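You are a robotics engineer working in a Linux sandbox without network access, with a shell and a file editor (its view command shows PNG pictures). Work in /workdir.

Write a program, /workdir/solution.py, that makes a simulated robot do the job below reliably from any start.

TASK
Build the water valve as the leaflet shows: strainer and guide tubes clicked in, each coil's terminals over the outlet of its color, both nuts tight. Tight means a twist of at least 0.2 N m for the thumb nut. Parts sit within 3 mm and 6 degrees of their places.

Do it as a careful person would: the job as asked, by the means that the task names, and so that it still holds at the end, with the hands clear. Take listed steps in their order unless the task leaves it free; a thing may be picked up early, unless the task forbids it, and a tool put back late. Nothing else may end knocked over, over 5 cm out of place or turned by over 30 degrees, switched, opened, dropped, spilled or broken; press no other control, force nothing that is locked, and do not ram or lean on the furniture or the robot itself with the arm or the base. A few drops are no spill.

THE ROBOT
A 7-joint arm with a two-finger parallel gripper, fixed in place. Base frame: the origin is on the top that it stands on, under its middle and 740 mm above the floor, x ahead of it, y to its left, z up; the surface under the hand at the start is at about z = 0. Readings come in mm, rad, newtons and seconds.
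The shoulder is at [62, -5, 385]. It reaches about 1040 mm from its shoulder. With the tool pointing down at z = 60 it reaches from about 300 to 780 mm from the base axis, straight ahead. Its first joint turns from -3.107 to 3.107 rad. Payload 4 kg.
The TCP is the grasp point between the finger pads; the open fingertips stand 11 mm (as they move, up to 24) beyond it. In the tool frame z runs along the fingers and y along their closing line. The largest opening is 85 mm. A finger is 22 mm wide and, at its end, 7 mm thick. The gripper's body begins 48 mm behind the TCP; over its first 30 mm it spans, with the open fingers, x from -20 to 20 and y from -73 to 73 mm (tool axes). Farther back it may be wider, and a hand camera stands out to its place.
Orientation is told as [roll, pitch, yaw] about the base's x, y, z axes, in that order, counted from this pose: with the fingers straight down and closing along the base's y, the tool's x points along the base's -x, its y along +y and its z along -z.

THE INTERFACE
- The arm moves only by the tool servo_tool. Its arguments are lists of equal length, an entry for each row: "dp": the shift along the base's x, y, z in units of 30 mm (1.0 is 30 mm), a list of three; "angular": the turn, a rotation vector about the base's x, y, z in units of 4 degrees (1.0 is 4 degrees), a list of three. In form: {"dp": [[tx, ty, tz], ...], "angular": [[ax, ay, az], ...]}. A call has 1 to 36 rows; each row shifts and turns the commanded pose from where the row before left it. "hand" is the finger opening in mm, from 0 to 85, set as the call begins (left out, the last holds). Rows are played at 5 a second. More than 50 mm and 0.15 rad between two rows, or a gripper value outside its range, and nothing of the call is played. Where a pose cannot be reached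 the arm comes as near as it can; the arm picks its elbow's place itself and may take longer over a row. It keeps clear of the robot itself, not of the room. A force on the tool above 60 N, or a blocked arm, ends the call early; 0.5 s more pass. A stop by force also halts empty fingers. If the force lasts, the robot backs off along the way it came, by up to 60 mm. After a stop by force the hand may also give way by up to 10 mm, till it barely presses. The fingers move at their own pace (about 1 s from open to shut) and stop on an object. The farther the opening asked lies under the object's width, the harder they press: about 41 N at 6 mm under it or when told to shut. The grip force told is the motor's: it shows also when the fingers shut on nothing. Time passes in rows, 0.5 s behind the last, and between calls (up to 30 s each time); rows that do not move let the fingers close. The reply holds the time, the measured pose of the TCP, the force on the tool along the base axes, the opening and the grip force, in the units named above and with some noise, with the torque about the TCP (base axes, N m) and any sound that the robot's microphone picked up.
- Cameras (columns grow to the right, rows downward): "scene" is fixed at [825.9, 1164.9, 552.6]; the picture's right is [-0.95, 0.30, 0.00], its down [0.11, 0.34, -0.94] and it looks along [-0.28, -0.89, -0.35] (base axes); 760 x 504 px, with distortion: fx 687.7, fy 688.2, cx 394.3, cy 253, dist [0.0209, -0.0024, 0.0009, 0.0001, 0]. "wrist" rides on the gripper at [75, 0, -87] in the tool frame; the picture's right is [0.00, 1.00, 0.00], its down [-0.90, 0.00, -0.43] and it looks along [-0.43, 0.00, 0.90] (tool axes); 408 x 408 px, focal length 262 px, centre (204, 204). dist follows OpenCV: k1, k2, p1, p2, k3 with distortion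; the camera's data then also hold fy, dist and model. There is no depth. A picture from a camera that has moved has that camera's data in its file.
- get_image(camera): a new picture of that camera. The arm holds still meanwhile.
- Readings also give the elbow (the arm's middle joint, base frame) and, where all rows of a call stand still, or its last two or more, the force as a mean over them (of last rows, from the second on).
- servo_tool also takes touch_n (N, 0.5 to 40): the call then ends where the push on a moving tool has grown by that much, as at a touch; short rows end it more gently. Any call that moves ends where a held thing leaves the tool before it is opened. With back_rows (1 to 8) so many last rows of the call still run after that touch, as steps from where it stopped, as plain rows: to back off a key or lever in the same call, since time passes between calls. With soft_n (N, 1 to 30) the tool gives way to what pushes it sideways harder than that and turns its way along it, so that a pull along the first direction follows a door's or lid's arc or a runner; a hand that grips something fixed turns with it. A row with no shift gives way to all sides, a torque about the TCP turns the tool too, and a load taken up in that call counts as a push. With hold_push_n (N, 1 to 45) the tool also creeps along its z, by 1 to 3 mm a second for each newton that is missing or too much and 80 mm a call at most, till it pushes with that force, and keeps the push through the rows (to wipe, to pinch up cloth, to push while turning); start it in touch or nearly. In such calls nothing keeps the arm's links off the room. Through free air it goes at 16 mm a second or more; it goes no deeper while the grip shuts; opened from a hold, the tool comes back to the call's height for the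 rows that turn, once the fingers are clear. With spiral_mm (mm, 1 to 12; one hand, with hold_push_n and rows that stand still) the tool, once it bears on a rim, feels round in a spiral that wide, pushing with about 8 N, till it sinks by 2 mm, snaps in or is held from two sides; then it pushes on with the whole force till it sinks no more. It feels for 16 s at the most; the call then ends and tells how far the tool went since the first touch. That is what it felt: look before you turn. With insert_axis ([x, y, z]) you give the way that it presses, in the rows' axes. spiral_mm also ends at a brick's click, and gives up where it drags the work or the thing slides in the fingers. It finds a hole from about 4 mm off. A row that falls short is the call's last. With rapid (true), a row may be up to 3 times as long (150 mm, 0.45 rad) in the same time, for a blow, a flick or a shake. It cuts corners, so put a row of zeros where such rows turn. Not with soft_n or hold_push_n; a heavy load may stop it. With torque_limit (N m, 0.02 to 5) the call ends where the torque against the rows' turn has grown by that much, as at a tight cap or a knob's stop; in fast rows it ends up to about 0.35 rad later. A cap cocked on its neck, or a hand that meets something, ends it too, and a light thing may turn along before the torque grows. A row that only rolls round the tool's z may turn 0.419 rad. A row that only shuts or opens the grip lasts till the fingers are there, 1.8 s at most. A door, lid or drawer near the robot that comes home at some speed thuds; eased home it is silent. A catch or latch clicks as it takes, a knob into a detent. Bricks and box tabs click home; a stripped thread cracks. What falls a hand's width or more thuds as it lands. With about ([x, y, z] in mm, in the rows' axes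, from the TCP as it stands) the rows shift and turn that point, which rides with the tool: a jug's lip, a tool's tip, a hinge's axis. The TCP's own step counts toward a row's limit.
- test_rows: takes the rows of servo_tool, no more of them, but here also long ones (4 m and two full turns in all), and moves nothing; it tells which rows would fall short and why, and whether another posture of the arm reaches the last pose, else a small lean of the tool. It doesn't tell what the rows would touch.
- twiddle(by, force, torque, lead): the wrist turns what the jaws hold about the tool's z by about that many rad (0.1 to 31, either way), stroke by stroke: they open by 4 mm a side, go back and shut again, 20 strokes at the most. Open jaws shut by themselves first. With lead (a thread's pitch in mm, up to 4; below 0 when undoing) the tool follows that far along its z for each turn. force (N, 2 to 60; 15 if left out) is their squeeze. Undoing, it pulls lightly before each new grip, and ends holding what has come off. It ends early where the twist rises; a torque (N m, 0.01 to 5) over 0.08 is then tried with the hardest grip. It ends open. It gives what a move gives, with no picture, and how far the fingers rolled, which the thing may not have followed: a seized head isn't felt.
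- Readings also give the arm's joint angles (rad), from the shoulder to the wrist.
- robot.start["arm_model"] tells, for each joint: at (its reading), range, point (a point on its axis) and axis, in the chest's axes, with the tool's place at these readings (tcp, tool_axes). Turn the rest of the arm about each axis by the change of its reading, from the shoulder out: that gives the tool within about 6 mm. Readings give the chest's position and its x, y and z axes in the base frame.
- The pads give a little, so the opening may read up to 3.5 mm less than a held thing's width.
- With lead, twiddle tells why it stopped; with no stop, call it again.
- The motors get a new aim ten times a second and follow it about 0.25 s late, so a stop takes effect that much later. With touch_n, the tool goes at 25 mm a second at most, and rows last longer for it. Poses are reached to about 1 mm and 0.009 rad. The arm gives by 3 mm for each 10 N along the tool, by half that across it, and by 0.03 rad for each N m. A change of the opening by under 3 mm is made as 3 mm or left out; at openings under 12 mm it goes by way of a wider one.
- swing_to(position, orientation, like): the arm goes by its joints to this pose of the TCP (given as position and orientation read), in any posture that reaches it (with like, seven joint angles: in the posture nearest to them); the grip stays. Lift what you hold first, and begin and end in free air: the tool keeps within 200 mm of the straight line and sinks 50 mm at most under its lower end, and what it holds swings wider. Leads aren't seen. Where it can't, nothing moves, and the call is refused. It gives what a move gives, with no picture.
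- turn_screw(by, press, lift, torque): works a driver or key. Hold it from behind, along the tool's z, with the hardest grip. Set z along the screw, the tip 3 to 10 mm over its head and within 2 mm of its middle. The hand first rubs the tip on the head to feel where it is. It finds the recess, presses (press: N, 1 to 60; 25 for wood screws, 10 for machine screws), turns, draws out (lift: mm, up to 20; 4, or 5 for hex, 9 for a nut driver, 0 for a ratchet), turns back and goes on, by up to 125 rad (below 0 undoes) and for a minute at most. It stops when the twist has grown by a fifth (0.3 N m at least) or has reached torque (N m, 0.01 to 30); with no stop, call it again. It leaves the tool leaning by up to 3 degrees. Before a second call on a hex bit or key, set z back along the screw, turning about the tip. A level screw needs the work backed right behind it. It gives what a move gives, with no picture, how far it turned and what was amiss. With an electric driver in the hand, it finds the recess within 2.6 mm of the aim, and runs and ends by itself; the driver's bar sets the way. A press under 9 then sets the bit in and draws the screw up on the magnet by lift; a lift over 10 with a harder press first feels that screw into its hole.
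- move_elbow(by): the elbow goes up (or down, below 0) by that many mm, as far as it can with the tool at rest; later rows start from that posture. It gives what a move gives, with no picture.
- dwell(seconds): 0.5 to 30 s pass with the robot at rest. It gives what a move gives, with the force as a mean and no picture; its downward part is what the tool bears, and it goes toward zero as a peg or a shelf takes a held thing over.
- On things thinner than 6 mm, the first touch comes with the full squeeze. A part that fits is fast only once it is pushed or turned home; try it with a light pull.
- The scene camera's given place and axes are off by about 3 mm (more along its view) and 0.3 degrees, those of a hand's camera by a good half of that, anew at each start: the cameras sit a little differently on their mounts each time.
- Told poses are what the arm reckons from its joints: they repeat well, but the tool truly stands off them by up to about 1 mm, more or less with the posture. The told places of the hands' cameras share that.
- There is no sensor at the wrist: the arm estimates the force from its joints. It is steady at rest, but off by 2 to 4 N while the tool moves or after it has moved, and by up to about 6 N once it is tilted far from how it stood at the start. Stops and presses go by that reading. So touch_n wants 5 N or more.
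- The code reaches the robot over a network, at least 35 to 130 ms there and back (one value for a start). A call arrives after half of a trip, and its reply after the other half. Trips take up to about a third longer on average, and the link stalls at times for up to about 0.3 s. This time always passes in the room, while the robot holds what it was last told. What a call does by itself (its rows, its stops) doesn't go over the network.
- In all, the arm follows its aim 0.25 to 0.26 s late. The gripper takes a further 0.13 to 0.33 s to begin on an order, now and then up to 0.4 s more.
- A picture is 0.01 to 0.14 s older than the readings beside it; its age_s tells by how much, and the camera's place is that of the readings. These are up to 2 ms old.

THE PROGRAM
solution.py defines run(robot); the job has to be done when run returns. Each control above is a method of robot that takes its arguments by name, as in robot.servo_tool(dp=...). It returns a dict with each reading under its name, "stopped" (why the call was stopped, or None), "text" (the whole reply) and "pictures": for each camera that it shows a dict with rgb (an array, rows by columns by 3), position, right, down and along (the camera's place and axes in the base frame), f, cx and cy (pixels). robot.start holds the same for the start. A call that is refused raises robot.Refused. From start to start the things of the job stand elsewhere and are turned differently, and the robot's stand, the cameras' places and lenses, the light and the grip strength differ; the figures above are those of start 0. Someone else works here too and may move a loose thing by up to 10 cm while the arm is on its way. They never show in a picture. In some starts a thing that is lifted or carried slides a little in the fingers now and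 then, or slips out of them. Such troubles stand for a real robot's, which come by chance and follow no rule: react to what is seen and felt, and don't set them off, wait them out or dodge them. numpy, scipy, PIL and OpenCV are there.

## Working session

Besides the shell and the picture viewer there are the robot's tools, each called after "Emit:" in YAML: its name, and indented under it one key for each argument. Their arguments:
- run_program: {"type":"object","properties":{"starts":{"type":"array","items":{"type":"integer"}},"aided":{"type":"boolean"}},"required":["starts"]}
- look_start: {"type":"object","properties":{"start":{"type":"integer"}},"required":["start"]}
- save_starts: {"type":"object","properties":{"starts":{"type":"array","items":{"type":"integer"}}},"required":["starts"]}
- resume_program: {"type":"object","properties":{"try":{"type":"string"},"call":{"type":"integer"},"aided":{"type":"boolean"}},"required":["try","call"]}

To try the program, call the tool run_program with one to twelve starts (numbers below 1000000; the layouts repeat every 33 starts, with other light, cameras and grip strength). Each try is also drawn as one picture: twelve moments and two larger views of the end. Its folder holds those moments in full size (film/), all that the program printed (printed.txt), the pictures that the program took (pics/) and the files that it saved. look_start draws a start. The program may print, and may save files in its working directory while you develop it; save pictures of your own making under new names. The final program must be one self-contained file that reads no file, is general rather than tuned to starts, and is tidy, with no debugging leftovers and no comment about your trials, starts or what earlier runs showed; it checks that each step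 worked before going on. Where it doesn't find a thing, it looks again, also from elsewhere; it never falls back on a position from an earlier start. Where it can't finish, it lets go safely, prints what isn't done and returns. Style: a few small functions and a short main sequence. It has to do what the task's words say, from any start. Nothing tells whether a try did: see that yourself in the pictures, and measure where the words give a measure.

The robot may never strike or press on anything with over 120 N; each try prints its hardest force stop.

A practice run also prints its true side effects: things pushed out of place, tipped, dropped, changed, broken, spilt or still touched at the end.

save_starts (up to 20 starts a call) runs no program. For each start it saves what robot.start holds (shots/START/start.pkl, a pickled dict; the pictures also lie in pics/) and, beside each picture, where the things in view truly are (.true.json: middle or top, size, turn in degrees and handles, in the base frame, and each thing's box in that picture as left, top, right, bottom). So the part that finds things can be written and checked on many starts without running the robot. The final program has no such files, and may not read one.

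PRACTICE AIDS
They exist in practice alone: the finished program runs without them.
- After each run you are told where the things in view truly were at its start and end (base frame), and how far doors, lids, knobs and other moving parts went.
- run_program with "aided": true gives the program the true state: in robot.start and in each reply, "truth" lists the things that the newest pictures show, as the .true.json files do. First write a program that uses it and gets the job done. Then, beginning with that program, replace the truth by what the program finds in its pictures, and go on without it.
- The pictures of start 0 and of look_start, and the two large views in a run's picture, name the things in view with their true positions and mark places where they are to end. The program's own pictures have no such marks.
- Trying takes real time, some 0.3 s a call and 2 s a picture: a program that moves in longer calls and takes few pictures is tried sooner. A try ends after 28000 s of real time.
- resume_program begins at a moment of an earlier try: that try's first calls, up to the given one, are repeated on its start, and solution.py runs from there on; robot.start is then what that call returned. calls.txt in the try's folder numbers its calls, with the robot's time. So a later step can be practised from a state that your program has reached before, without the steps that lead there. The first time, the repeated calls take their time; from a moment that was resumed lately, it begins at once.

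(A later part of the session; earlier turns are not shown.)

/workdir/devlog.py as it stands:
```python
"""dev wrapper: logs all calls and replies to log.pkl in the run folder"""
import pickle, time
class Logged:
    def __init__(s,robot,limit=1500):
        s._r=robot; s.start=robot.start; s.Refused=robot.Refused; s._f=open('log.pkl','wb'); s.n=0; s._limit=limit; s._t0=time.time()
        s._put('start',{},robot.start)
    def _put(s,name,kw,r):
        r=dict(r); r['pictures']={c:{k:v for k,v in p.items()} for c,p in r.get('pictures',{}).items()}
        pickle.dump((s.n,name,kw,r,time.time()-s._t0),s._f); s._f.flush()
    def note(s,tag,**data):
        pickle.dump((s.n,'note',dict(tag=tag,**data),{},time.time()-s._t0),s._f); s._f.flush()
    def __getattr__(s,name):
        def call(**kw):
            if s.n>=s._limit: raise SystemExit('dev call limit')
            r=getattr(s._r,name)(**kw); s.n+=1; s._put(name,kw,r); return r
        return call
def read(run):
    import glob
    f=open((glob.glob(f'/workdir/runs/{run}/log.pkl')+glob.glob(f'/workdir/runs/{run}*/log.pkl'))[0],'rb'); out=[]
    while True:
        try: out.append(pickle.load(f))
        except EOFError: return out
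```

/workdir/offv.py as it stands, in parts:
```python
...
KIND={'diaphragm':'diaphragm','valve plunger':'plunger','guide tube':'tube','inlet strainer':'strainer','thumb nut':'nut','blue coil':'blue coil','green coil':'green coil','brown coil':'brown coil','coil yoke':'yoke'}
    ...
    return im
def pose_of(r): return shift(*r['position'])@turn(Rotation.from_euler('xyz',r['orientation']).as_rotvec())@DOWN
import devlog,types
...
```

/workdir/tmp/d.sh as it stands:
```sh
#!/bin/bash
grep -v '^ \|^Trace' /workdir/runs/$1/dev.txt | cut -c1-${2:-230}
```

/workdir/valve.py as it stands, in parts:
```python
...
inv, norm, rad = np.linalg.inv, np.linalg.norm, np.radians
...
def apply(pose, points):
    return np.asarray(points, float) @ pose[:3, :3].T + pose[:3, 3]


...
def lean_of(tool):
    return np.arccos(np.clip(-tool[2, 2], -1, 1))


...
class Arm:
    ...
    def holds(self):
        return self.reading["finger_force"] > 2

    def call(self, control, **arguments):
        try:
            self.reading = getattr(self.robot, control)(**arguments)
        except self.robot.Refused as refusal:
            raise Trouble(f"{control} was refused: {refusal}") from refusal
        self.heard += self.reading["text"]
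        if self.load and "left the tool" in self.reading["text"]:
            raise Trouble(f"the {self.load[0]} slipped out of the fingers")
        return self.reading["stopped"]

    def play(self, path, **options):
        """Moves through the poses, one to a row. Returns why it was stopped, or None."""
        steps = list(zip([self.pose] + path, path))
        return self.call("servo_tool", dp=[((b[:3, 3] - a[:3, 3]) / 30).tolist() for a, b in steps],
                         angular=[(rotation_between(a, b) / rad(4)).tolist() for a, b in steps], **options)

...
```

Emit:
run_program:
  starts: [9,26,5,0,2,7,15,19,30,3,12,24]
  aided: true

```text
start 9: the program ran to its end; ended at 772 s after 211 calls; force stops 0; side effects: none; picture: runs/017_start9/film.png
truly, at the start (base frame, mm): diaphragm middle [809.0, 127.0, 8.0], turned 152.0 degrees; valve plunger middle [382.0, 176.0, 17.0], turned -54.0 degrees; blue coil middle [329.0, -130.0, 14.0], turned 128.0 degrees; diaphragm middle [553.0, 353.0, 8.0], turned 93.0 degrees; valve plunger middle [290.0, -24.0, 20.0], turned -113.0 degrees; green coil middle [267.0, -185.0, 14.0], turned -3.0 degrees; diaphragm middle [336.0, 356.0, 8.0], turned 14.0 degrees; valve plunger middle [683.0, 77.0, 17.0], turned 178.0 degrees; brown coil middle [216.0, 140.0, 14.0], turned -118.0 degrees; coil yoke middle [55.0, -254.0, 7.0], turned 177.0 degrees; guide tube middle [640.0, 328.0, 12.0], turned 30.0 degrees; guide tube middle [449.0, 224.0, 12.0], turned -71.0 degrees; guide tube middle [658.0, 196.0, 12.0], turned 179.0 degrees; thumb nut middle [430.0, -64.0, 9.0], turned 57.0 degrees; thumb nut middle [150.0, -99.0, 9.0], turned -152.0 degrees; inlet strainer middle [505.0, 323.0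, 14.0], turned 124.0 degrees
truly, at the end (base frame, mm): diaphragm middle [809.0, 127.0, 8.0], turned 152.0 degrees; valve plunger middle [382.0, 176.0, 17.0], turned -54.0 degrees; blue coil middle [329.0, -130.0, 14.0], turned 128.0 degrees; diaphragm middle [553.0, 353.0, 8.0], turned 93.0 degrees; green coil middle [267.0, -185.0, 14.0], turned -3.0 degrees; diaphragm middle [336.0, 356.0, 8.0], turned 14.0 degrees; valve plunger middle [683.0, 77.0, 17.0], turned 178.0 degrees; brown coil middle [216.0, 140.0, 14.0], turned -118.0 degrees; coil yoke middle [314.0, 40.0, 84.0], turned 45.0 degrees; guide tube middle [640.0, 328.0, 12.0], turned 30.0 degrees; guide tube middle [449.0, 224.0, 12.0], turned -71.0 degrees; guide tube middle [658.0, 196.0, 12.0], turned 179.0 degrees; thumb nut middle [374.0, 98.0, 88.0], turned 52.0 degrees; thumb nut middle [255.0, -20.0, 91.0], turned -95.0 degrees; inlet strainer middle [505.0, 323.0, 14.0], turned 124.0 degrees; leaflet middle [518.0, -174.0, 133.0], turned -135.0 degrees
Trouble('the nut does not get tight')

start 26: the program ran to its end; ended at 747 s after 90 calls; force stops 0; side effects: none; picture: runs/017_start26/film.png
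truly, at the start (base frame, mm): diaphragm middle [482.0, 61.0, 8.0], turned 60.0 degrees; valve plunger middle [622.0, 114.0, 17.0], turned 106.0 degrees; blue coil middle [308.0, 247.0, 14.0], turned -35.0 degrees; diaphragm middle [289.0, 351.0, 8.0], turned 44.0 degrees; valve plunger middle [413.0, 67.0, 20.0], turned 128.0 degrees; green coil middle [257.0, -253.0, 14.0], turned -139.0 degrees; diaphragm middle [680.0, 179.0, 8.0], turned -169.0 degrees; valve plunger middle [479.0, 310.0, 17.0], turned -148.0 degrees; brown coil middle [222.0, -41.0, 14.0], turned 124.0 degrees; coil yoke middle [114.0, -267.0, 7.0], turned -59.0 degrees; guide tube middle [684.0, 375.0, 12.0], turned 79.0 degrees; guide tube middle [757.0, 40.0, 12.0], turned 92.0 degrees; guide tube middle [376.0, 215.0, 12.0], turned 67.0 degrees; thumb nut middle [310.0, -153.0, 9.0], turned -59.0 degrees; thumb nut middle [211.0, 79.0, 9.0], turned -166.0 degrees; inlet strainer middle [452.0, 172.0, 14.0], turned -13.0 degrees
truly, at the end (base frame, mm): diaphragm middle [482.0, 61.0, 8.0], turned 60.0 degrees; valve plunger middle [622.0, 114.0, 17.0], turned 106.0 degrees; blue coil middle [308.0, 247.0, 14.0], turned -35.0 degrees; diaphragm middle [289.0, 351.0, 8.0], turned 44.0 degrees; valve plunger middle [413.0, 67.0, 20.0], turned 128.0 degrees; green coil middle [257.0, -253.0, 14.0], turned -139.0 degrees; diaphragm middle [680.0, 179.0, 8.0], turned -169.0 degrees; valve plunger middle [479.0, 310.0, 17.0], turned -148.0 degrees; brown coil middle [222.0, -41.0, 14.0], turned 124.0 degrees; coil yoke middle [350.0, 76.0, 84.0], turned 45.0 degrees; guide tube middle [684.0, 375.0, 12.0], turned 79.0 degrees; guide tube middle [757.0, 40.0, 12.0], turned 92.0 degrees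; guide tube middle [376.0, 215.0, 12.0], turned 67.0 degrees; thumb nut middle [310.0, -153.0, 9.0], turned -59.0 degrees; thumb nut middle [409.0, 134.0, 88.0], turned -153.0 degrees; inlet strainer middle [452.0, 172.0, 14.0], turned -13.0 degrees
the nut slipped out of the fingers
Trouble('the nut does not get tight')

start 5: the program ran to its end; ended at 472 s after 73 calls; force stops 0; side effects: none; picture: runs/017_start5/film.png
truly, at the start (base frame, mm): diaphragm middle [738.0, 3.0, 8.0], turned -42.0 degrees; valve plunger middle [468.0, 280.0, 17.0], turned -92.0 degrees; blue coil middle [352.0, 60.0, 14.0], turned 133.0 degrees; diaphragm middle [758.0, 200.0, 8.0], turned -73.0 degrees; valve plunger middle [501.0, 66.0, 17.0], turned 2.0 degrees; green coil middle [300.0, -180.0, 14.0], turned 96.0 degrees; diaphragm middle [695.0, 85.0, 8.0], turned -61.0 degrees; valve plunger middle [768.0, 88.0, 17.0], turned -99.0 degrees; brown coil middle [562.0, -24.0, 14.0], turned -176.0 degrees; coil yoke middle [116.0, -259.0, 7.0], turned 12.0 degrees; guide tube middle [597.0, 220.0, 12.0], turned 143.0 degrees; guide tube middle [502.0, 216.0, 12.0], turned -152.0 degrees; guide tube middle [422.0, 160.0, 12.0], turned -165.0 degrees; thumb nut middle [374.0, -168.0, 9.0], turned -161.0 degrees; thumb nut middle [317.0, -392.0, 9.0], turned 9.0 degrees; inlet strainer middle [497.0, -115.0, 14.0], turned 40.0 degrees
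truly, at the end (base frame, mm): diaphragm middle [738.0, 3.0, 8.0], turned -42.0 degrees; valve plunger middle [468.0, 280.0, 17.0], turned -92.0 degrees; blue coil middle [352.0, 60.0, 14.0], turned 133.0 degrees; diaphragm middle [758.0, 200.0, 8.0], turned -73.0 degrees; valve plunger middle [501.0, 66.0, 17.0], turned 2.0 degrees; green coil middle [300.0, -180.0, 14.0], turned 96.0 degrees; diaphragm middle [695.0, 85.0, 8.0], turned -61.0 degrees; valve plunger middle [768.0, 88.0, 17.0], turned -99.0 degrees; brown coil middle [562.0, -24.0, 14.0], turned -176.0 degrees; coil yoke middle [385.0, -32.0, 84.0], turned 45.0 degrees; guide tube middle [597.0, 220.0, 12.0], turned 143.0 degrees; guide tube middle [502.0, 216.0, 12.0], turned -152.0 degrees; guide tube middle [422.0, 160.0, 12.0], turned -165.0 degrees; thumb nut middle [445.0, 28.0, 88.0], turned -114.0 degrees; thumb nut middle [317.0, -392.0, 9.0], turned 9.0 degrees; inlet strainer middle [497.0, -115.0, 14.0], turned 40.0 degrees

start 0: the program ran to its end; ended at 278 s after 151 calls; force stops 0; side effects: none; picture: runs/017_start0/film.png
truly, at the start (base frame, mm): diaphragm middle [486.0, 93.0, 8.0], turned -96.0 degrees; valve plunger middle [392.0, 190.0, 17.0], turned -34.0 degrees; blue coil middle [414.0, -177.0, 14.0], turned 140.0 degrees; diaphragm middle [762.0, 233.0, 8.0], turned 114.0 degrees; valve plunger middle [585.0, 11.0, 17.0], turned -168.0 degrees; green coil middle [262.0, -48.0, 14.0], turned 143.0 degrees; diaphragm middle [342.0, 199.0, 8.0], turned 69.0 degrees; valve plunger middle [593.0, 297.0, 17.0], turned 1.0 degrees; brown coil middle [364.0, -413.0, 14.0], turned -120.0 degrees; coil yoke middle [215.0, -207.0, 7.0], turned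 75.0 degrees; guide tube middle [367.0, 119.0, 12.0], turned -122.0 degrees; guide tube middle [734.0, 63.0, 12.0], turned 141.0 degrees; guide tube middle [576.0, 232.0, 12.0], turned -17.0 degrees; thumb nut middle [313.0, -275.0, 9.0], turned -61.0 degrees; thumb nut middle [185.0, -359.0, 9.0], turned 85.0 degrees; inlet strainer middle [309.0, 29.0, 14.0], turned -166.0 degrees
truly, at the end (base frame, mm): diaphragm middle [418.0, 1.0, 38.0], turned -93.0 degrees; valve plunger middle [385.0, -32.0, 54.0], turned -65.0 degrees; blue coil middle [414.0, -177.0, 14.0], turned 140.0 degrees; diaphragm middle [353.0, -64.0, 38.0], turned 120.0 degrees; valve plunger middle [418.0, 1.0, 54.0], turned -168.0 degrees; green coil middle [262.0, -48.0, 14.0], turned 143.0 degrees; diaphragm middle [385.0, -32.0, 38.0], turned 36.0 degrees; valve plunger middle [429.0, -30.0, 8.0], turned 138.0 degrees; brown coil middle [364.0, -413.0, 14.0], turned -120.0 degrees; coil yoke middle [215.0, -207.0, 7.0], turned 75.0 degrees; guide tube middle [367.0, 119.0, 12.0], turned -122.0 degrees; guide tube middle [734.0, 63.0, 12.0], turned 141.0 degrees; guide tube middle [576.0, 232.0, 12.0], turned -17.0 degrees; thumb nut middle [313.0, -275.0, 9.0], turned -61.0 degrees; thumb nut middle [185.0, -359.0, 9.0], turned 85.0 degrees; inlet strainer middle [422.0, -69.0, 37.0], turned 177.0 degrees
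the fingers did not close on the diaphragm
the plunger slipped out of the fingers
there is no way to take the plunger
there is no way to take the plunger
there is no way to take the plunger
there is no way to take the plunger
there is no way to take the plunger
there is no way to take the plunger
there is no way to take the plunger
there is no way to take the plunger
there is no way to take the plunger
Trouble('the plunger could not be fitted')

start 2: the program ran to its end; ended at 93 s after 19 calls; force stops 0; side effects: none; picture: runs/017_start2/film.png
truly, at the start (base frame, mm): diaphragm middle [162.0, 618.0, 8.0], turned -167.0 degrees; valve plunger middle [260.0, 656.0, 17.0], turned -35.0 degrees; blue coil middle [498.0, -5.0, 14.0], turned 32.0 degrees; diaphragm middle [132.0, 363.0, 8.0], turned 64.0 degrees; valve plunger middle [352.0, 755.0, 17.0], turned -112.0 degrees; green coil middle [177.0, 107.0, 14.0], turned -106.0 degrees; diaphragm middle [375.0, 495.0, 8.0], turned 167.0 degrees; valve plunger middle [476.0, 575.0, 17.0], turned 148.0 degrees; brown coil middle [403.0, 239.0, 14.0], turned 125.0 degrees; coil yoke middle [317.0, 36.0, 7.0], turned -88.0 degrees; guide tube middle [409.0, 400.0, 12.0], turned -30.0 degrees; guide tube middle [106.0, 543.0, 12.0], turned 36.0 degrees; guide tube middle [293.0, 815.0, 12.0], turned 124.0 degrees; thumb nut middle [368.0, 24.0, 9.0], turned -6.0 degrees; thumb nut middle [206.0, -49.0, 9.0], turned 79.0 degrees; inlet strainer middle [420.0, 479.0, 14.0], turned -171.0 degrees
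truly, at the end (base frame, mm): diaphragm middle [162.0, 618.0, 8.0], turned -167.0 degrees; valve plunger middle [260.0, 656.0, 17.0], turned -35.0 degrees; blue coil middle [498.0, -5.0, 14.0], turned 32.0 degrees; diaphragm middle [132.0, 363.0, 8.0], turned 64.0 degrees; valve plunger middle [352.0, 755.0, 17.0], turned -112.0 degrees; green coil middle [177.0, 107.0, 14.0], turned -106.0 degrees; diaphragm middle [375.0, 495.0, 8.0], turned 167.0 degrees; valve plunger middle [476.0, 575.0, 17.0], turned 148.0 degrees; brown coil middle [403.0, 239.0, 14.0], turned 125.0 degrees; coil yoke middle [317.0, 36.0, 7.0], turned -88.0 degrees; guide tube middle [409.0, 400.0, 12.0], turned -30.0 degrees; guide tube middle [106.0, 543.0, 12.0], turned 36.0 degrees; guide tube middle [293.0, 815.0, 12.0], turned 124.0 degrees; thumb nut middle [368.0, 24.0, 9.0], turned -6.0 degrees; thumb nut middle [206.0, -49.0, 9.0], turned 79.0 degrees; inlet strainer middle [420.0, 479.0, 14.0], turned -171.0 degrees
Trouble('swing_to was refused: it found no way there; nothing moved')

start 7: the program ran to its end; ended at 1179 s after 506 calls; force stops 0; side effects: none; picture: runs/017_start7/film.png
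truly, at the start (base frame, mm): diaphragm middle [577.0, -57.0, 8.0], turned 65.0 degrees; valve plunger middle [551.0, 196.0, 17.0], turned 41.0 degrees; blue coil middle [286.0, 17.0, 14.0], turned -37.0 degrees; diaphragm middle [301.0, 82.0, 8.0], turned 173.0 degrees; valve plunger middle [520.0, -34.0, 17.0], turned 59.0 degrees; green coil middle [151.0, -421.0, 14.0], turned 92.0 degrees; diaphragm middle [471.0, -153.0, 8.0], turned 19.0 degrees; valve plunger middle [612.0, 64.0, 17.0], turned 144.0 degrees; brown coil middle [391.0, -200.0, 14.0], turned 141.0 degrees; coil yoke middle [179.0, -219.0, 7.0], turned 72.0 degrees; guide tube middle [672.0, 208.0, 12.0], turned -119.0 degrees; guide tube middle [674.0, 85.0, 12.0], turned -119.0 degrees; guide tube middle [743.0, 139.0, 12.0], turned 96.0 degrees; thumb nut middle [316.0, -240.0, 9.0], turned -170.0 degrees; thumb nut middle [253.0, -302.0, 9.0], turned 106.0 degrees; inlet strainer middle [340.0, 33.0, 12.0], turned -137.0 degrees
truly, at the end (base frame, mm): blue coil middle [380.0, -32.0, 62.0], turned -135.0 degrees; valve plunger middle [310.0, 7.0, 5.0], turned -67.0 degrees; green coil middle [348.0, -65.0, 62.0], turned -135.0 degrees; valve plunger middle [477.0, 229.0, 17.0], turned 116.0 degrees; brown coil middle [316.0, -97.0, 62.0], turned -136.0 degrees; coil yoke middle [350.0, -66.0, 84.0], turned 45.0 degrees; guide tube middle [350.0, -67.0, 58.0], turned -106.0 degrees; guide tube middle [383.0, -34.0, 58.0], turned 75.0 degrees; guide tube middle [318.0, -100.0, 58.0], turned 120.0 degrees; thumb nut middle [409.0, -8.0, 88.0], turned -157.0 degrees; thumb nut middle [291.0, -126.0, 88.0], turned 149.0 degrees; inlet strainer middle [387.0, -104.0, 37.0], turned 102.0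 degrees; leaflet middle [551.0, -279.0, 133.0], turned -137.0 degrees; plunger holder middle [569.0, 96.0, 8.0], turned -135.0 degrees
the fingers did not close on the plunger
the plunger is not where it was seen
the plunger is not where it was seen

start 15: the program ran to its end; ended at 1939 s after 1077 calls; force stops 0; side effects: none; picture: runs/017_start15/film.png
truly, at the start (base frame, mm): diaphragm middle [844.0, 171.0, 8.0], turned -30.0 degrees; valve plunger middle [505.0, 370.0, 17.0], turned 109.0 degrees; blue coil middle [354.0, -99.0, 14.0], turned 63.0 degrees; diaphragm middle [334.0, 139.0, 8.0], turned 133.0 degrees; valve plunger middle [703.0, 156.0, 5.0], turned -139.0 degrees; green coil middle [341.0, -232.0, 14.0], turned 56.0 degrees; diaphragm middle [575.0, 249.0, 8.0], turned -128.0 degrees; valve plunger middle [564.0, 341.0, 17.0], turned 160.0 degrees; brown coil middle [400.0, -150.0, 14.0], turned -178.0 degrees; coil yoke middle [243.0, -201.0, 7.0], turned -156.0 degrees; guide tube middle [599.0, 12.0, 12.0], turned 138.0 degrees; guide tube middle [775.0, 312.0, 12.0], turned 72.0 degrees; guide tube middle [768.0, 20.0, 12.0], turned -136.0 degrees; thumb nut middle [533.0, -14.0, 9.0], turned -12.0 degrees; thumb nut middle [495.0, -87.0, 9.0], turned -54.0 degrees; inlet strainer middle [820.0, 34.0, 14.0], turned 135.0 degrees
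truly, at the end (base frame, mm): blue coil middle [486.0, 74.0, 62.0], turned -135.0 degrees; green coil middle [453.0, 42.0, 62.0], turned -134.0 degrees; brown coil middle [404.0, -141.0, 14.0], turned 75.0 degrees; coil yoke middle [243.0, -201.0, 7.0], turned -156.0 degrees; guide tube middle [489.0, 71.0, 58.0], turned 76.0 degrees; guide tube middle [424.0, 6.0, 58.0], turned 90.0 degrees; guide tube middle [456.0, 39.0, 58.0], turned 3.0 degrees; thumb nut middle [533.0, -14.0, 9.0], turned -12.0 degrees; thumb nut middle [495.0, -87.0, 9.0], turned -54.0 degrees; inlet strainer middle [493.0, 2.0, 37.0], turned 138.0 degrees; leaflet middle [601.0, -188.0, 133.0], turned -137.0 degrees; plunger holder middle [670.0, 195.0, 8.0], turned -136.0 degrees
the fingers did not close on the diaphragm
the plunger slipped out of the fingers
the plunger slipped out of the fingers
the brown coil slipped out of the fingers
no brown coil was found
no brown coil was found
no brown coil was found
no brown coil was found
no brown coil was found
no brown coil was found
no brown coil was found
no brown coil was found
no brown coil was found
Trouble('the brown coil could not be fitted')

start 19: the program ran to its end; ended at 1361 s after 587 calls; force stops 0; side effects: none; picture: runs/017_start19/film.png
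truly, at the start (base frame, mm): diaphragm middle [468.0, 196.0, 8.0], turned 56.0 degrees; valve plunger middle [376.0, -189.0, 17.0], turned -175.0 degrees; blue coil middle [874.0, -227.0, 14.0], turned 108.0 degrees; diaphragm middle [370.0, 293.0, 8.0], turned 47.0 degrees; valve plunger middle [353.0, -32.0, 5.0], turned 41.0 degrees; green coil middle [765.0, -421.0, 14.0], turned 68.0 degrees; diaphragm middle [575.0, -21.0, 8.0], turned 100.0 degrees; valve plunger middle [386.0, -76.0, 17.0], turned 135.0 degrees; brown coil middle [670.0, -87.0, 14.0], turned 168.0 degrees; coil yoke middle [729.0, -301.0, 7.0], turned 70.0 degrees; guide tube middle [409.0, -137.0, 12.0], turned -77.0 degrees; guide tube middle [425.0, 15.0, 12.0], turned -139.0 degrees; guide tube middle [450.0, 86.0, 12.0], turned -86.0 degrees; thumb nut middle [623.0, -52.0, 9.0], turned -92.0 degrees; thumb nut middle [656.0, -201.0, 9.0], turned 98.0 degrees; inlet strainer middle [361.0, 167.0, 14.0], turned 140.0 degrees
truly, at the end (base frame, mm): blue coil middle [492.0, -79.0, 62.0], turned -44.0 degrees; green coil middle [524.0, -112.0, 62.0], turned -43.0 degrees; brown coil middle [556.0, -145.0, 62.0], turned -45.0 degrees; coil yoke middle [527.0, -109.0, 84.0], turned 135.0 degrees; guide tube middle [494.0, -77.0, 58.0], turned -74.0 degrees; guide tube middle [559.0, -142.0, 58.0], turned 165.0 degrees; guide tube middle [527.0, -110.0, 58.0], turned -20.0 degrees; thumb nut middle [467.0, -50.0, 88.0], turned -95.0 degrees; thumb nut middle [586.0, -169.0, 88.0], turned 87.0 degrees; inlet strainer middle [564.0, -73.0, 37.0], turned 100.0 degrees; leaflet middle [720.0, 90.0, 133.0], turned -46.0 degrees
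the strainer is not where it was seen
the plunger slipped out of the fingers
the plunger slipped out of the fingers
the plunger is not where it was seen
the plunger is not where it was seen
the plunger has slid too far in the fingers
the tube slipped out of the fingers
the tube slipped out of the fingers
the green coil slipped out of the fingers

start 30: the program ran to its end; ended at 1558 s after 878 calls; force stops 0; side effects: none; picture: runs/017_start30/film.png
truly, at the start (base frame, mm): diaphragm middle [660.0, 249.0, 8.0], turned 25.0 degrees; valve plunger middle [589.0, 226.0, 20.0], turned -42.0 degrees; blue coil middle [406.0, -99.0, 14.0], turned 1.0 degrees; diaphragm middle [730.0, 432.0, 8.0], turned -164.0 degrees; valve plunger middle [640.0, 101.0, 17.0], turned 83.0 degrees; green coil middle [441.0, -19.0, 14.0], turned -159.0 degrees; diaphragm middle [389.0, 186.0, 8.0], turned -82.0 degrees; valve plunger middle [594.0, 358.0, 17.0], turned 14.0 degrees; brown coil middle [386.0, -239.0, 14.0], turned 136.0 degrees; coil yoke middle [338.0, 4.0, 7.0], turned -118.0 degrees; guide tube middle [456.0, 418.0, 12.0], turned 137.0 degrees; guide tube middle [791.0, 554.0, 12.0], turned 143.0 degrees; guide tube middle [575.0, 436.0, 12.0], turned 133.0 degrees; thumb nut middle [349.0, -145.0, 9.0], turned -12.0 degrees; thumb nut middle [602.0, 63.0, 9.0], turned 39.0 degrees; inlet strainer middle [730.0, 228.0, 14.0], turned -165.0 degrees
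truly, at the end (base frame, mm): diaphragm middle [559.0, 213.0, 38.0], turned 24.0 degrees; valve plunger middle [589.0, 226.0, 20.0], turned -42.0 degrees; diaphragm middle [527.0, 181.0, 40.0], turned -159.0 degrees; valve plunger middle [640.0, 101.0, 17.0], turned 83.0 degrees; diaphragm middle [406.0, 223.0, 10.0], turned 4.0 degrees; valve plunger middle [594.0, 358.0, 17.0], turned 14.0 degrees; coil yoke middle [338.0, 4.0, 7.0], turned -118.0 degrees; guide tube middle [456.0, 418.0, 12.0], turned 137.0 degrees; guide tube middle [791.0, 554.0, 12.0], turned 143.0 degrees; guide tube middle [575.0, 436.0, 12.0], turned 133.0 degrees; thumb nut middle [602.0, 63.0, 9.0], turned 39.0 degrees; inlet strainer middle [564.0, 144.0, 37.0], turned -168.0 degrees; plunger holder middle [746.0, 343.0, 8.0], turned -135.0 degrees
the diaphragm has slid too far in the fingers
the diaphragm slipped out of the fingers
no diaphragm was found
no diaphragm was found
no diaphragm was found
no diaphragm was found
no diaphragm was found
no diaphragm was found
no diaphragm was found
no diaphragm was found
no diaphragm was found
no diaphragm was found
Trouble('the diaphragm could not be fitted')

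start 3: the program ran to its end; ended at 1104 s after 409 calls; force stops 0; side effects: none; picture: runs/017_start3/film.png
truly, at the start (base frame, mm): diaphragm middle [456.0, 86.0, 8.0], turned -87.0 degrees; valve plunger middle [466.0, -45.0, 17.0], turned 161.0 degrees; blue coil middle [227.0, -26.0, 14.0], turned -81.0 degrees; diaphragm middle [688.0, 82.0, 8.0], turned -111.0 degrees; valve plunger middle [311.0, -151.0, 20.0], turned -159.0 degrees; green coil middle [256.0, -301.0, 14.0], turned -22.0 degrees; diaphragm middle [689.0, -68.0, 8.0], turned -7.0 degrees; valve plunger middle [241.0, -230.0, 17.0], turned -125.0 degrees; brown coil middle [444.0, -143.0, 14.0], turned 172.0 degrees; coil yoke middle [51.0, -260.0, 7.0], turned -126.0 degrees; guide tube middle [645.0, 192.0, 12.0], turned -82.0 degrees; guide tube middle [533.0, -67.0, 12.0], turned -146.0 degrees; guide tube middle [455.0, 215.0, 12.0], turned -173.0 degrees; thumb nut middle [178.0, -344.0, 9.0], turned 138.0 degrees; thumb nut middle [420.0, -203.0, 9.0], turned 79.0 degrees; inlet strainer middle [397.0, 57.0, 14.0], turned 137.0 degrees
truly, at the end (base frame, mm): blue coil middle [345.0, -68.0, 62.0], turned -134.0 degrees; green coil middle [312.0, -100.0, 62.0], turned -135.0 degrees; brown coil middle [280.0, -133.0, 62.0], turned -135.0 degrees; coil yoke middle [314.0, -103.0, 84.0], turned -135.0 degrees; guide tube middle [282.0, -135.0, 58.0], turned 75.0 degrees; guide tube middle [347.0, -70.0, 58.0], turned 180.0 degrees; guide tube middle [315.0, -102.0, 58.0], turned 87.0 degrees; thumb nut middle [255.0, -162.0, 88.0], turned 160.0 degrees; thumb nut middle [374.0, -43.0, 88.0], turned 125.0 degrees; inlet strainer middle [351.0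, -139.0, 37.0], turned 78.0 degrees; leaflet middle [515.0, -303.0, 133.0], turned -135.0 degrees; plunger holder middle [534.0, 60.0, 8.0], turned -135.0 degrees
the tube slipped out of the fingers
the green coil is not where it was seen

start 12: the program ran to its end; ended at 202 s after 98 calls; force stops 0; side effects: none; picture: runs/017_start12/film.png
truly, at the start (base frame, mm): diaphragm middle [190.0, 264.0, 8.0], turned 142.0 degrees; valve plunger middle [151.0, 613.0, 17.0], turned 179.0 degrees; blue coil middle [348.0, 0.0, 14.0], turned 162.0 degrees; diaphragm middle [275.0, 414.0, 8.0], turned -90.0 degrees; valve plunger middle [282.0, 326.0, 20.0], turned 57.0 degrees; green coil middle [385.0, 77.0, 14.0], turned -18.0 degrees; diaphragm middle [218.0, 674.0, 8.0], turned 168.0 degrees; valve plunger middle [498.0, 572.0, 17.0], turned -136.0 degrees; brown coil middle [172.0, 103.0, 14.0], turned -69.0 degrees; coil yoke middle [507.0, -41.0, 7.0], turned -36.0 degrees; guide tube middle [253.0, 590.0, 12.0], turned 142.0 degrees; guide tube middle [403.0, 245.0, 12.0], turned 40.0 degrees; guide tube middle [421.0, 665.0, 12.0], turned -126.0 degrees; thumb nut middle [277.0, 73.0, 9.0], turned -21.0 degrees; inlet strainer middle [385.0, 356.0, 14.0], turned 53.0 degrees
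truly, at the end (base frame, mm): diaphragm middle [295.0, 297.0, 38.0], turned 125.0 degrees; valve plunger middle [151.0, 613.0, 17.0], turned 179.0 degrees; blue coil middle [348.0, 0.0, 14.0], turned 162.0 degrees; diaphragm middle [296.0, 250.0, 38.0], turned -103.0 degrees; valve plunger middle [282.0, 326.0, 20.0], turned 57.0 degrees; green coil middle [385.0, 77.0, 14.0], turned -18.0 degrees; diaphragm middle [295.0, 204.0, 38.0], turned 137.0 degrees; valve plunger middle [498.0, 572.0, 17.0], turned -136.0 degrees; brown coil middle [172.0, 103.0, 14.0], turned -69.0 degrees; coil yoke middle [507.0, -41.0, 7.0], turned -36.0 degrees; guide tube middle [253.0, 590.0, 12.0], turned 142.0 degrees; guide tube middle [403.0, 245.0, 12.0], turned 40.0 degrees; guide tube middle [421.0, 665.0, 12.0], turned -126.0 degrees; thumb nut middle [277.0, 73.0, 9.0], turned -21.0 degrees; inlet strainer middle [347.0, 250.0, 37.0], turned 55.0 degrees; leaflet middle [570.0, 268.0, 133.0], turned -87.0 degrees
there is no way to take the plunger
there is no way to take the plunger
there is no way to take the plunger
there is no way to take the plunger
there is no way to take the plunger
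there is no way to take the plunger
there is no way to take the plunger
there is no way to take the plunger
there is no way to take the plunger
there is no way to take the plunger
Trouble('the plunger could not be fitted')

start 24: the program ran to its end; ended at 633 s after 351 calls; force stops 0; side effects: none; picture: runs/017_start24/film.png
truly, at the start (base frame, mm): diaphragm middle [347.0, -139.0, 8.0], turned 65.0 degrees; valve plunger middle [167.0, -65.0, 17.0], turned 83.0 degrees; blue coil middle [732.0, -142.0, 14.0], turned 2.0 degrees; diaphragm middle [296.0, 277.0, 8.0], turned 15.0 degrees; valve plunger middle [396.0, 199.0, 17.0], turned -86.0 degrees; green coil middle [622.0, -328.0, 14.0], turned 61.0 degrees; diaphragm middle [202.0, 287.0, 8.0], turned -148.0 degrees; valve plunger middle [364.0, -103.0, 17.0], turned 110.0 degrees; brown coil middle [644.0, -79.0, 14.0], turned -125.0 degrees; coil yoke middle [628.0, -203.0, 7.0], turned -38.0 degrees; guide tube middle [153.0, 249.0, 12.0], turned -108.0 degrees; guide tube middle [373.0, 271.0, 12.0], turned -19.0 degrees; guide tube middle [499.0, 79.0, 12.0], turned 162.0 degrees; thumb nut middle [729.0, -217.0, 9.0], turned 148.0 degrees; thumb nut middle [824.0, -161.0, 9.0], turned 60.0 degrees; inlet strainer middle [553.0, -5.0, 14.0], turned 7.0 degrees
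truly, at the end (base frame, mm): blue coil middle [732.0, -142.0, 14.0], turned 2.0 degrees; green coil middle [622.0, -328.0, 14.0], turned 61.0 degrees; diaphragm middle [489.0, -71.0, 38.0], turned 129.0 degrees; valve plunger middle [364.0, -90.0, 5.0], turned 112.0 degrees; brown coil middle [644.0, -79.0, 14.0], turned -125.0 degrees; coil yoke middle [628.0, -203.0, 7.0], turned -38.0 degrees; guide tube middle [153.0, 249.0, 12.0], turned -108.0 degrees; guide tube middle [456.0, -39.0, 58.0], turned -73.0 degrees; guide tube middle [424.0, -6.0, 58.0], turned -153.0 degrees; thumb nut middle [729.0, -217.0, 9.0], turned 148.0 degrees; thumb nut middle [824.0, -161.0, 9.0], turned 60.0 degrees; inlet strainer middle [493.0, -2.0, 37.0], turned 11.0 degrees; leaflet middle [653.0, 167.0, 133.0], turned -43.0 degrees; plunger holder middle [293.0, 180.0, 8.0], turned -45.0 degrees
the plunger has slid too far in the fingers
the plunger slipped out of the fingers
the plunger slipped out of the fingers
the plunger slipped out of the fingers
the tube slipped out of the fingers
swing_to was refused: it found no way there; nothing moved
swing_to was refused: it found no way there; nothing moved
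swing_to was refused: it found no way there; nothing moved
swing_to was refused: it found no way there; nothing moved
swing_to was refused: it found no way there; nothing moved
swing_to was refused: it found no way there; nothing moved
swing_to was refused: it found no way there; nothing moved
swing_to was refused: it found no way there; nothing moved
swing_to was refused: it found no way there; nothing moved
swing_to was refused: it found no way there; nothing moved
Trouble('the tube could not be fitted')
```

```bash
cd /workdir
cat > tmp/slips.py <<'E'
from offv import *
import glob,sys
for d in sorted(glob.glob(f'runs/{sys.argv[1]}_start*')):
    run=d[5:]; L=[e for e in devlog.read(run) if e[1]!='note']; prev=None; takes=0; out=[]
    for n,name,kw,r,t in L:
        if 'position' not in r: continue
        if name=='servo_tool' and 'hand' in kw and r['finger_force']>2: takes+=1; tk=r
        if 'left the tool' in r['text']:
            P=pose_of(r); out.append(f"   n{n} take#{takes} {name} {len(kw.get('dp',[]))} rows {r['stopped'][:16]!r} w{tk['width']} f{tk['finger_force']} dt{r['time']-tk['time']:.1f} z {tk['position'][2]:.0f}->{prev['position'][2]:.0f}->{r['position'][2]:.0f} dxy{norm(np.subtract(r['position'],tk['position'])[:2]):.0f} lean{np.degrees(lean_of(P)):.0f} {'thud' if 'thud' in r['text'] else ''}")
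        prev=r
    print(run,'takes',takes,'real %.0f min'%(L[-1][4]/60)); print('\n'.join(out)) if out else 0
E
python3 tmp/slips.py 017
```

```text
017_start0 takes 7 real 18 min
   n150 take#7 swing_to 0 rows 'the held thing l' w10.1 f23.4 dt4.9 z 45->149->146 dxy364 lean0 thud
017_start12 takes 4 real 13 min
017_start15 takes 22 real 75 min
   n147 take#6 servo_tool 7 rows 'stopped in row 7' w10.0 f24.5 dt2.1 z 45->45->180 dxy1 lean0 thud
   n203 take#10 swing_to 0 rows 'the held thing l' w10.0 f25.3 dt10.9 z 28->91->260 dxy110 lean70 thud
   n419 take#22 servo_tool 7 rows 'stopped in row 6' w30.0 f21.7 dt2.0 z 38->38->176 dxy1 lean0 
017_start19 takes 29 real 60 min
   n176 take#8 swing_to 0 rows 'the held thing l' w9.9 f24.1 dt3.2 z 44->111->112 dxy208 lean0 
   n187 take#9 servo_tool 7 rows 'stopped in row 7' w9.9 f24.2 dt12.8 z 27->200->43 dxy104 lean70 
   n337 take#15 swing_to 0 rows 'the held thing l' w14.7 f47.7 dt12.3 z 25->154->248 dxy311 lean52 thud
   n353 take#16 servo_tool 10 rows 'stopped in row 9' w33.7 f35.9 dt2.8 z 31->31->223 dxy0 lean39 
   n494 take#24 swing_to 0 rows 'the held thing l' w29.9 f46.2 dt5.9 z 38->200->200 dxy98 lean0 thud
017_start2 takes 0 real 6 min
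017_start24 takes 18 real 32 min
   n124 take#6 swing_to 0 rows 'the held thing l' w10.1 f21.9 dt2.9 z 44->111->112 dxy100 lean0 
   n133 take#7 swing_to 0 rows 'the held thing l' w9.7 f23.7 dt3.9 z 28->111->107 dxy93 lean19 
   n144 take#8 servo_tool 9 rows 'stopped in row 5' w10.1 f25.3 dt11.6 z 27->260->147 dxy114 lean71 thud
   n249 take#13 servo_tool 5 rows 'stopped in row 5' w14.8 f41.9 dt1.5 z 31->31->130 dxy0 lean2 
017_start26 takes 3 real 42 min
   n60 take#2 servo_tool 5 rows 'stopped in row 4' w23.6 f20.3 dt1.9 z 30->30->124 dxy0 lean15 
017_start3 takes 22 real 53 min
   n231 take#12 servo_tool 8 rows 'stopped in row 8' w14.8 f34.4 dt2.9 z 25->25->200 dxy1 lean48 thud
017_start30 takes 5 real 60 min
   n90 take#4 swing_to 0 rows 'the held thing l' w11.0 f5.6 dt2.6 z 32->110->110 dxy0 lean0 
017_start5 takes 2 real 28 min
017_start7 takes 25 real 55 min
017_start9 takes 28 real 38 min
```

```bash
cd /workdir; cat > tmp/held.py <<'E'
from offv import *
import glob,sys
def held(run):
    L=[e for e in devlog.read(run) if e[1]!='note']; rows=None
    for n,name,kw,r,t in L:
        if 'position' not in r: continue
        P=pose_of(r); T=[x for x in r.get('truth',[]) if x['name'] in KIND]
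        if name=='servo_tool' and 'hand' in kw:
            if rows: yield kind,rows
            rows=None
            if r['finger_force']>2 and T:
                x=min(T,key=lambda x:norm(x['centre']-apply(P,[0,0,15.]))); kind=x['name']; rows=[]
        if rows is not None:
            c=[x for x in T if x['name']==kind]
            if c:
                x=min(c,key=lambda x:norm(x['centre']-apply(P,[0,0,15.]))); rows.append((n,name,apply(inv(P),x['centre']),x['tilt'],r['width'],r['finger_force'],'left the' in r['text'],r['position'][2]))
            if 'left the' in r['text']: yield kind,rows; rows=None
if __name__=='__main__':
  for run in sys.argv[1:]:
    for kind,rows in held(run):
        if not rows: continue
        print(run[4:],kind[-7:],'n%d'%rows[0][0],rows[0][2].round(0),'w%.1f f%.0f'%rows[0][4:6],'|',' '.join('%s%s'%(('%d,%d,%d'%tuple((x[2]-rows[0][2]).round())),'!'*x[6]) for x in rows[1:8]))
E
python3 tmp/held.py 017_start24 017_start19 | cut -c1-130
```

```text
start24 trainer n37 [ 2. -0. 30.] w16.3 f42 | -1,0,0 0,0,0 0,0,0 -1,0,-1 0,0,0 0,0,-3 0,0,-3
start24 aphragm n57 [ 0. -0. 25.] w10.4 f5 | -1,1,0 0,0,0 0,0,0 0,1,0 -1,1,0
start24 aphragm n74 [ 1.  1. 23.] w9.7 f8 | 0,0,1 1,0,0 1,0,0 0,0,0 0,0,0
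start24 aphragm n90 [ 1.  0. 25.] w10.8 f5 | 0,0,0 0,0,0 -1,0,1 -1,0,0 0,0,-1
start24 plunger n106 [-0.  0. 27.] w10.1 f24 | 0,0,0 0,0,0 0,0,0 0,0,0 0,0,0 0,0,0
start24 plunger n122 [ 0.  1. 27.] w10.1 f22 | 0,0,0 17,-3,78!
start24 plunger n131 [-5. -0. 22.] w9.7 f24 | 0,0,1 -2,-3,88!
start24 plunger n140 [-3.  0. 25.] w10.1 f25 | 0,0,1 0,1,0 -1,0,0 -121,0,51!
start24 plunger n182 [ 1. -0. 27.] w9.7 f26 | -1,0,2 -1,1,2 -1,0,2 0,0,2 -1,1,2
start24 plunger n199 [ 6.  1. 29.] w10.1 f23 | -1,-1,0 0,0,0 0,0,0 0,0,0 0,0,0
start24 plunger n216 [-5.  0. 25.] w9.7 f22 | 0,-1,0 1,0,0 0,1,0 0,0,0 1,0,-1
start24 plunger n232 [-1.  0. 27.] w9.7 f21 | -1,-1,0 -1,0,0 0,0,0 -1,0,0 -1,0,-4
start24 de tube n248 [-12.   1.  19.] w14.8 f42 | 37,27,99!
start24 de tube n256 [19.  0. 27.] w34.8 f40 | 0,-1,-1 -1,0,-1 0,0,0 0,0,-1
start24 de tube n271 [-3.  0. 22.] w14.8 f42 | -1,0,0 0,1,0 0,0,0 0,1,0 0,0,0
start24 de tube n287 [-2.  1. 17.] w14.8 f26 | 0,0,1 1,-1,0 1,-1,1 1,-1,1 0,-1,0 -1,-1,-3 -1,-1,-3
start24 de tube n309 [ 3.  0. 23.] w14.8 f27 | 1,0,0 1,0,0 0,0,0 0,-1,0 0,0,0
start24 de tube n324 [ 1. -0. 17.] w14.4 f42 | 0,0,0 0,0,0 0,0,0 0,0,0 0,0,0 0,0,-1 0,0,0
start19 trainer n57 [ 0. -0. 29.] w16.5 f48 | 0,0,0 0,0,-1 0,0,0 -1,0,0 0,0,0 -1,0,-3 -1,0,-3
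start19 aphragm n77 [-0.  0. 25.] w9.7 f10 | 1,0,0 1,0,1 1,0,0 1,0,0 1,0,0
start19 aphragm n93 [ 1.  0. 24.] w9.9 f9 | 0,0,0 0,0,1 0,0,0 0,0,1 0,0,0
start19 aphragm n109 [ 0. -0. 24.] w10.3 f6 | 0,0,1 0,0,0 0,0,1 1,0,0 0,0,0
start19 plunger n125 [ 2.  0. 28.] w9.9 f22 | 0,0,0 0,0,0 0,0,0 0,0,0 -1,0,-1
start19 plunger n141 [ 1. -0. 27.] w9.9 f24 | 0,0,0 0,0,0 0,0,0 0,0,0 0,1,0
start19 plunger n158 [ 1. -0. 23.] w9.9 f25 | 0,0,0 0,1,0 0,0,0 -1,0,0 0,0,-1
start19 plunger n174 [ 2.  0. 27.] w9.9 f24 | 0,0,0 -41,-55,31!
start19 plunger n183 [-4.  0. 24.] w9.9 f24 | 0,0,0 -1,0,0 -1,0,0 -39,8,-33!
start19 plunger n246 [-4. -0. 26.] w9.9 f26 | 0,1,0 -1,0,0 -1,0,1 0,0,0 -1,0,0
start19 plunger n262 [-0.  0. 27.] w9.9 f25 | 0,0,0 0,0,0 0,-1,0 1,-1,0 0,0,0 0,0,0 0,-1,0
start19 plunger n279 [ 1.  0. 27.] w9.9 f25 | 0,-1,0 0,0,-1 0,-1,-1 -1,-1,0 0,-1,-1
start19 de tube n297 [ 1. -0. 25.] w14.7 f32 | 0,1,1 0,0,0 0,1,0 1,0,0 0,1,0
start19 de tube n312 [-0.  0. 18.] w14.3 f47 | 0,-1,0 0,0,0 -1,0,0 0,-1,0 0,0,0 -2,0,-3 -2,0,-3
start19 de tube n334 [-1. -0. 21.] w14.7 f48 | 0,0,0 -1,0,1 -139,64,183!
start19 de tube n352 [13. -1. 15.] w33.7 f36 | 167,-7,108!
start19 de tube n363 [-2.  0. 18.] w14.7 f48 | 1,-1,0 0,-1,0 1,0,0 0,0,0 0,-1,0 -1,0,-3 -1,0,-3
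start19 de tube n384 [-13.   0.  20.] w14.1 f48 | 0,-1,1 0,0,1 0,-1,0 1,-1,0
start19 de tube n399 [-6. -0. 24.] w14.7 f47 | 1,0,0 1,0,0 1,0,0 0,1,1 1,0,0
start19 de tube n415 [ 0. -0. 17.] w14.3 f47 | 0,0,0 0,1,0 0,0,0 0,1,0 1,1,0 -1,1,-3 -1,1,-3
start19 ue coil n439 [-3. -2. 29.] w28.8 f36 | 1,0,0 0,0,0 0,0,0 0,0,0
start19 ue coil n455 [ 0. -3. 24.] w29.9 f46 | 1,0,0 0,0,0 0,0,0 1,0,0 0,0,1
start19 en coil n475 [-0.  1. 30.] w29.3 f36 | -1,0,0 0,-1,0 0,0,0 -1,0,0
start19 en coil n492 [ 0.  3. 24.] w29.9 f46 | 0,0,0 -11,38,162!
start19 en coil n504 [ 1. -3. 24.] w29.9 f46 | 0,0,0 0,-1,0 -1,-1,0 -1,0,1 0,0,1
start19 wn coil n524 [ 1. -3. 24.] w29.9 f46 | 0,0,0 0,-1,0 0,0,1 0,-1,1 0,-1,0
start19 il yoke n541 [ 1. -0. 20.] w30.4 f46 | 0,0,0 1,0,0 0,0,0 0,0,0 1,1,0
start19 umb nut n557 [-0.  0. 20.] w24.9 f46 | 0,0,1 -1,0,1 0,0,0 -1,0,0 0,0,0 1,0,0 1,0,0
```

```bash
cd /workdir
tmp/d.sh 017_start7 150 | sed -n '/STEP plunger/,/STEP tube/p' | grep -v 'valve \[\|stopped in row' | head -48; grep found runs/017_start7/dev.txt | grep -o "plunger[^']*"
```

```text
[111 207s] === STEP plunger (-46.0, 0, 37)
[111 207s] plan plunger[521. -33.  17.] t0 fit 1s lean 0/0 w10/28 tcp[ 0.  0. 44.]
[114 212s] relocate plunger[521. -33.  17.] t0 -> [-0.8 -0.6  0. ] [0. 0. 0.] score 0.45
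[117 216s] took plunger w 9.9 f 25.9 off [-0.5 -0.5 -0.2]
[121 222s] sight plunger moved(tool axes) [ 7.6 -0.  -0. ] [ 0.1 -0.1  0. ] w 9.9 score 0.28
[123 224s] lowered [-0.1  0.6  0.3] [0.  0.1 0.2] F [1.2, -1.7, 5.3] w 9.9 27.7
[126 226s] relocate plunger[383. -34.  53.] t0 -> None
[131 233s] PRINT the fingers did not close on the plunger
[151 268s] plan plunger[612.  63.  17.] t0 fit 1s lean 0/0 w10/28 tcp[ 0.  0. 44.]
[154 273s] relocate plunger[612.  63.  17.] t0 -> None
[154 273s] PRINT the plunger is not where it was seen
[161 282s] plan plunger[551. 196.  17.] t0 fit 1s lean 0/0 w10/28 tcp[ 0.  0. 44.]
[164 286s] relocate plunger[551. 196.  17.] t0 -> None
[164 286s] PRINT the plunger is not where it was seen
[171 295s] plan plunger[613.  64.  17.] t0 fit 1s lean 0/0 w10/28 tcp[ 0.  0. 44.]
[174 300s] relocate plunger[613.  64.  17.] t0 -> [-1.3  0.3  0. ] [0. 0. 0.] score 0.40
[177 306s] took plunger w 9.9 f 26.6 off [-0.5  0.2  0.5]
[181 313s] sight plunger moved(tool axes) [ 8.5  0.2 -0. ] [-0.1 -0.1 -0. ] w 9.9 score 0.25
[183 316s] lowered [-1.1 -0.4 -0.8] [ 0.4  0.1 -0. ] F [-1.9, -2.4, -0.2] w 9.9 27.6
[186 318s] relocate plunger[383. -34.  53.] t0 -> [ 9.6 -0.9 -0. ] [0. 0. 0.] score 0.38
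[187 320s] === STEP plunger (0.0, 0, 37)
[188 320s] plan plunger[551. 197.  17.] t0 fit 1s lean 0/0 w10/28 tcp[ 0.  0. 44.]
[192 327s] relocate plunger[551. 197.  17.] t0 -> [-0.9  0.1  0. ] [0. 0. 0.] score 0.37
[195 332s] took plunger w 9.9 f 26.2 off [ 0.1  0.8 -0.5]
[199 339s] sight plunger moved(tool axes) [8.5 0.  0. ] [-0.1 -0.   0. ] w 9.9 score 0.25
[201 341s] lowered [0.4 0.1 0.5] [ 0.2 -0.1 -0.1] F [-2.1, -0.1, 11.8] w 9.9 26.6
[204 343s] relocate plunger[350. -67.  54.] t0 -> [ 8.1 -4.7 -0. ] [0. 0. 0.] score 0.34
[205 344s] === STEP plunger (46.0, 0, 37)
[206 344s] plan plunger[327.  64.   5.] t90 tilt0 1s None
[206 344s] plan plunger[327.  64.   5.] t90 tilt90 0s lean 0/0 w10/28 tcp[ 0. 22. 31.]
[209 351s] relocate plunger[327.  64.   5.] t90 -> [ 0.2  0.6 -0.8] [-1. -2. -3.] score 0.53
[212 356s] took plunger w 9.9 f 26.6 off [-0.5  0.2 -0.2]
[216 361s] sight plunger moved(tool axes) [-0.5 -0.1 -0. ] [-0.  -0.1  0. ] w 9.9 score 0.53
[219 364s] plan plunger[320.  -8.   5.] t90 tilt0 1s lean 25/65 w10/18 tcp[ 0. 23. 22.]
[223 370s] relocate plunger[320.  -8.   5.] t90 -> [-2.7  0.4  0.1] [-1. -2.  6.] score 0.48
[226 375s] took plunger w 9.6 f 26.3 off [-0.3  0.2 -1. ]
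[231 387s] sight plunger moved(tool axes) [0.2 0.3 0. ] [ 0. -0.  0.] w 9.6 score 0.52
[234 391s] plan plunger[434. 145.   5.] t90 tilt0 1s lean 20/70 w10/28 tcp[ 0. 23. 29.]
[239 402s] relocate plunger[434. 145.   5.] t90 -> [ 1.2 -1.6 -0.6] [ 0.  1. -1.] score 0.39
[242 407s] took plunger w 9.9 f 26.7 off [ 0.4  0.  -0.3]
[247 416s] sight plunger moved(tool axes) [-0.7 -0.1 -0.1] [ 0.  -0.3  0. ] w 9.9 score 0.58
[250 420s] plan plunger[350. 145.  17.] t0 fit 1s lean 0/0 w10/28 tcp[ 0.  0. 44.]
[254 429s] relocate plunger[350. 145.  17.] t0 -> [ 0.9 -0.4 -0. ] [0. 0. 0.] score 0.41
[257 434s] took plunger w 9.9 f 25.9 off [0.4 1.1 0.2]
[261 440s] sight plunger moved(tool axes) [0.2 0.1 0. ] [ 0.  -0.1 -0. ] w 9.9 score 0.52
[263 442s] lowered [-0.9  0.8 -0.6] [-0.1  0.3 -0.1] F [0.2, -3.4, 1.0] w 9.9 27.2
[266 444s] relocate plunger[318. -99.  55.] t0 -> [0.2 1.5 0. ] [0. 0. 0.] score 0.47
[267 446s] === STEP tube (-46.0, 0, 32.4)
plunger[521. -33.  17.] t0 e0.49
plunger[551. 196.  17.] t0 e0.32
plunger[612.  63.  17.] t0 e0.31
```

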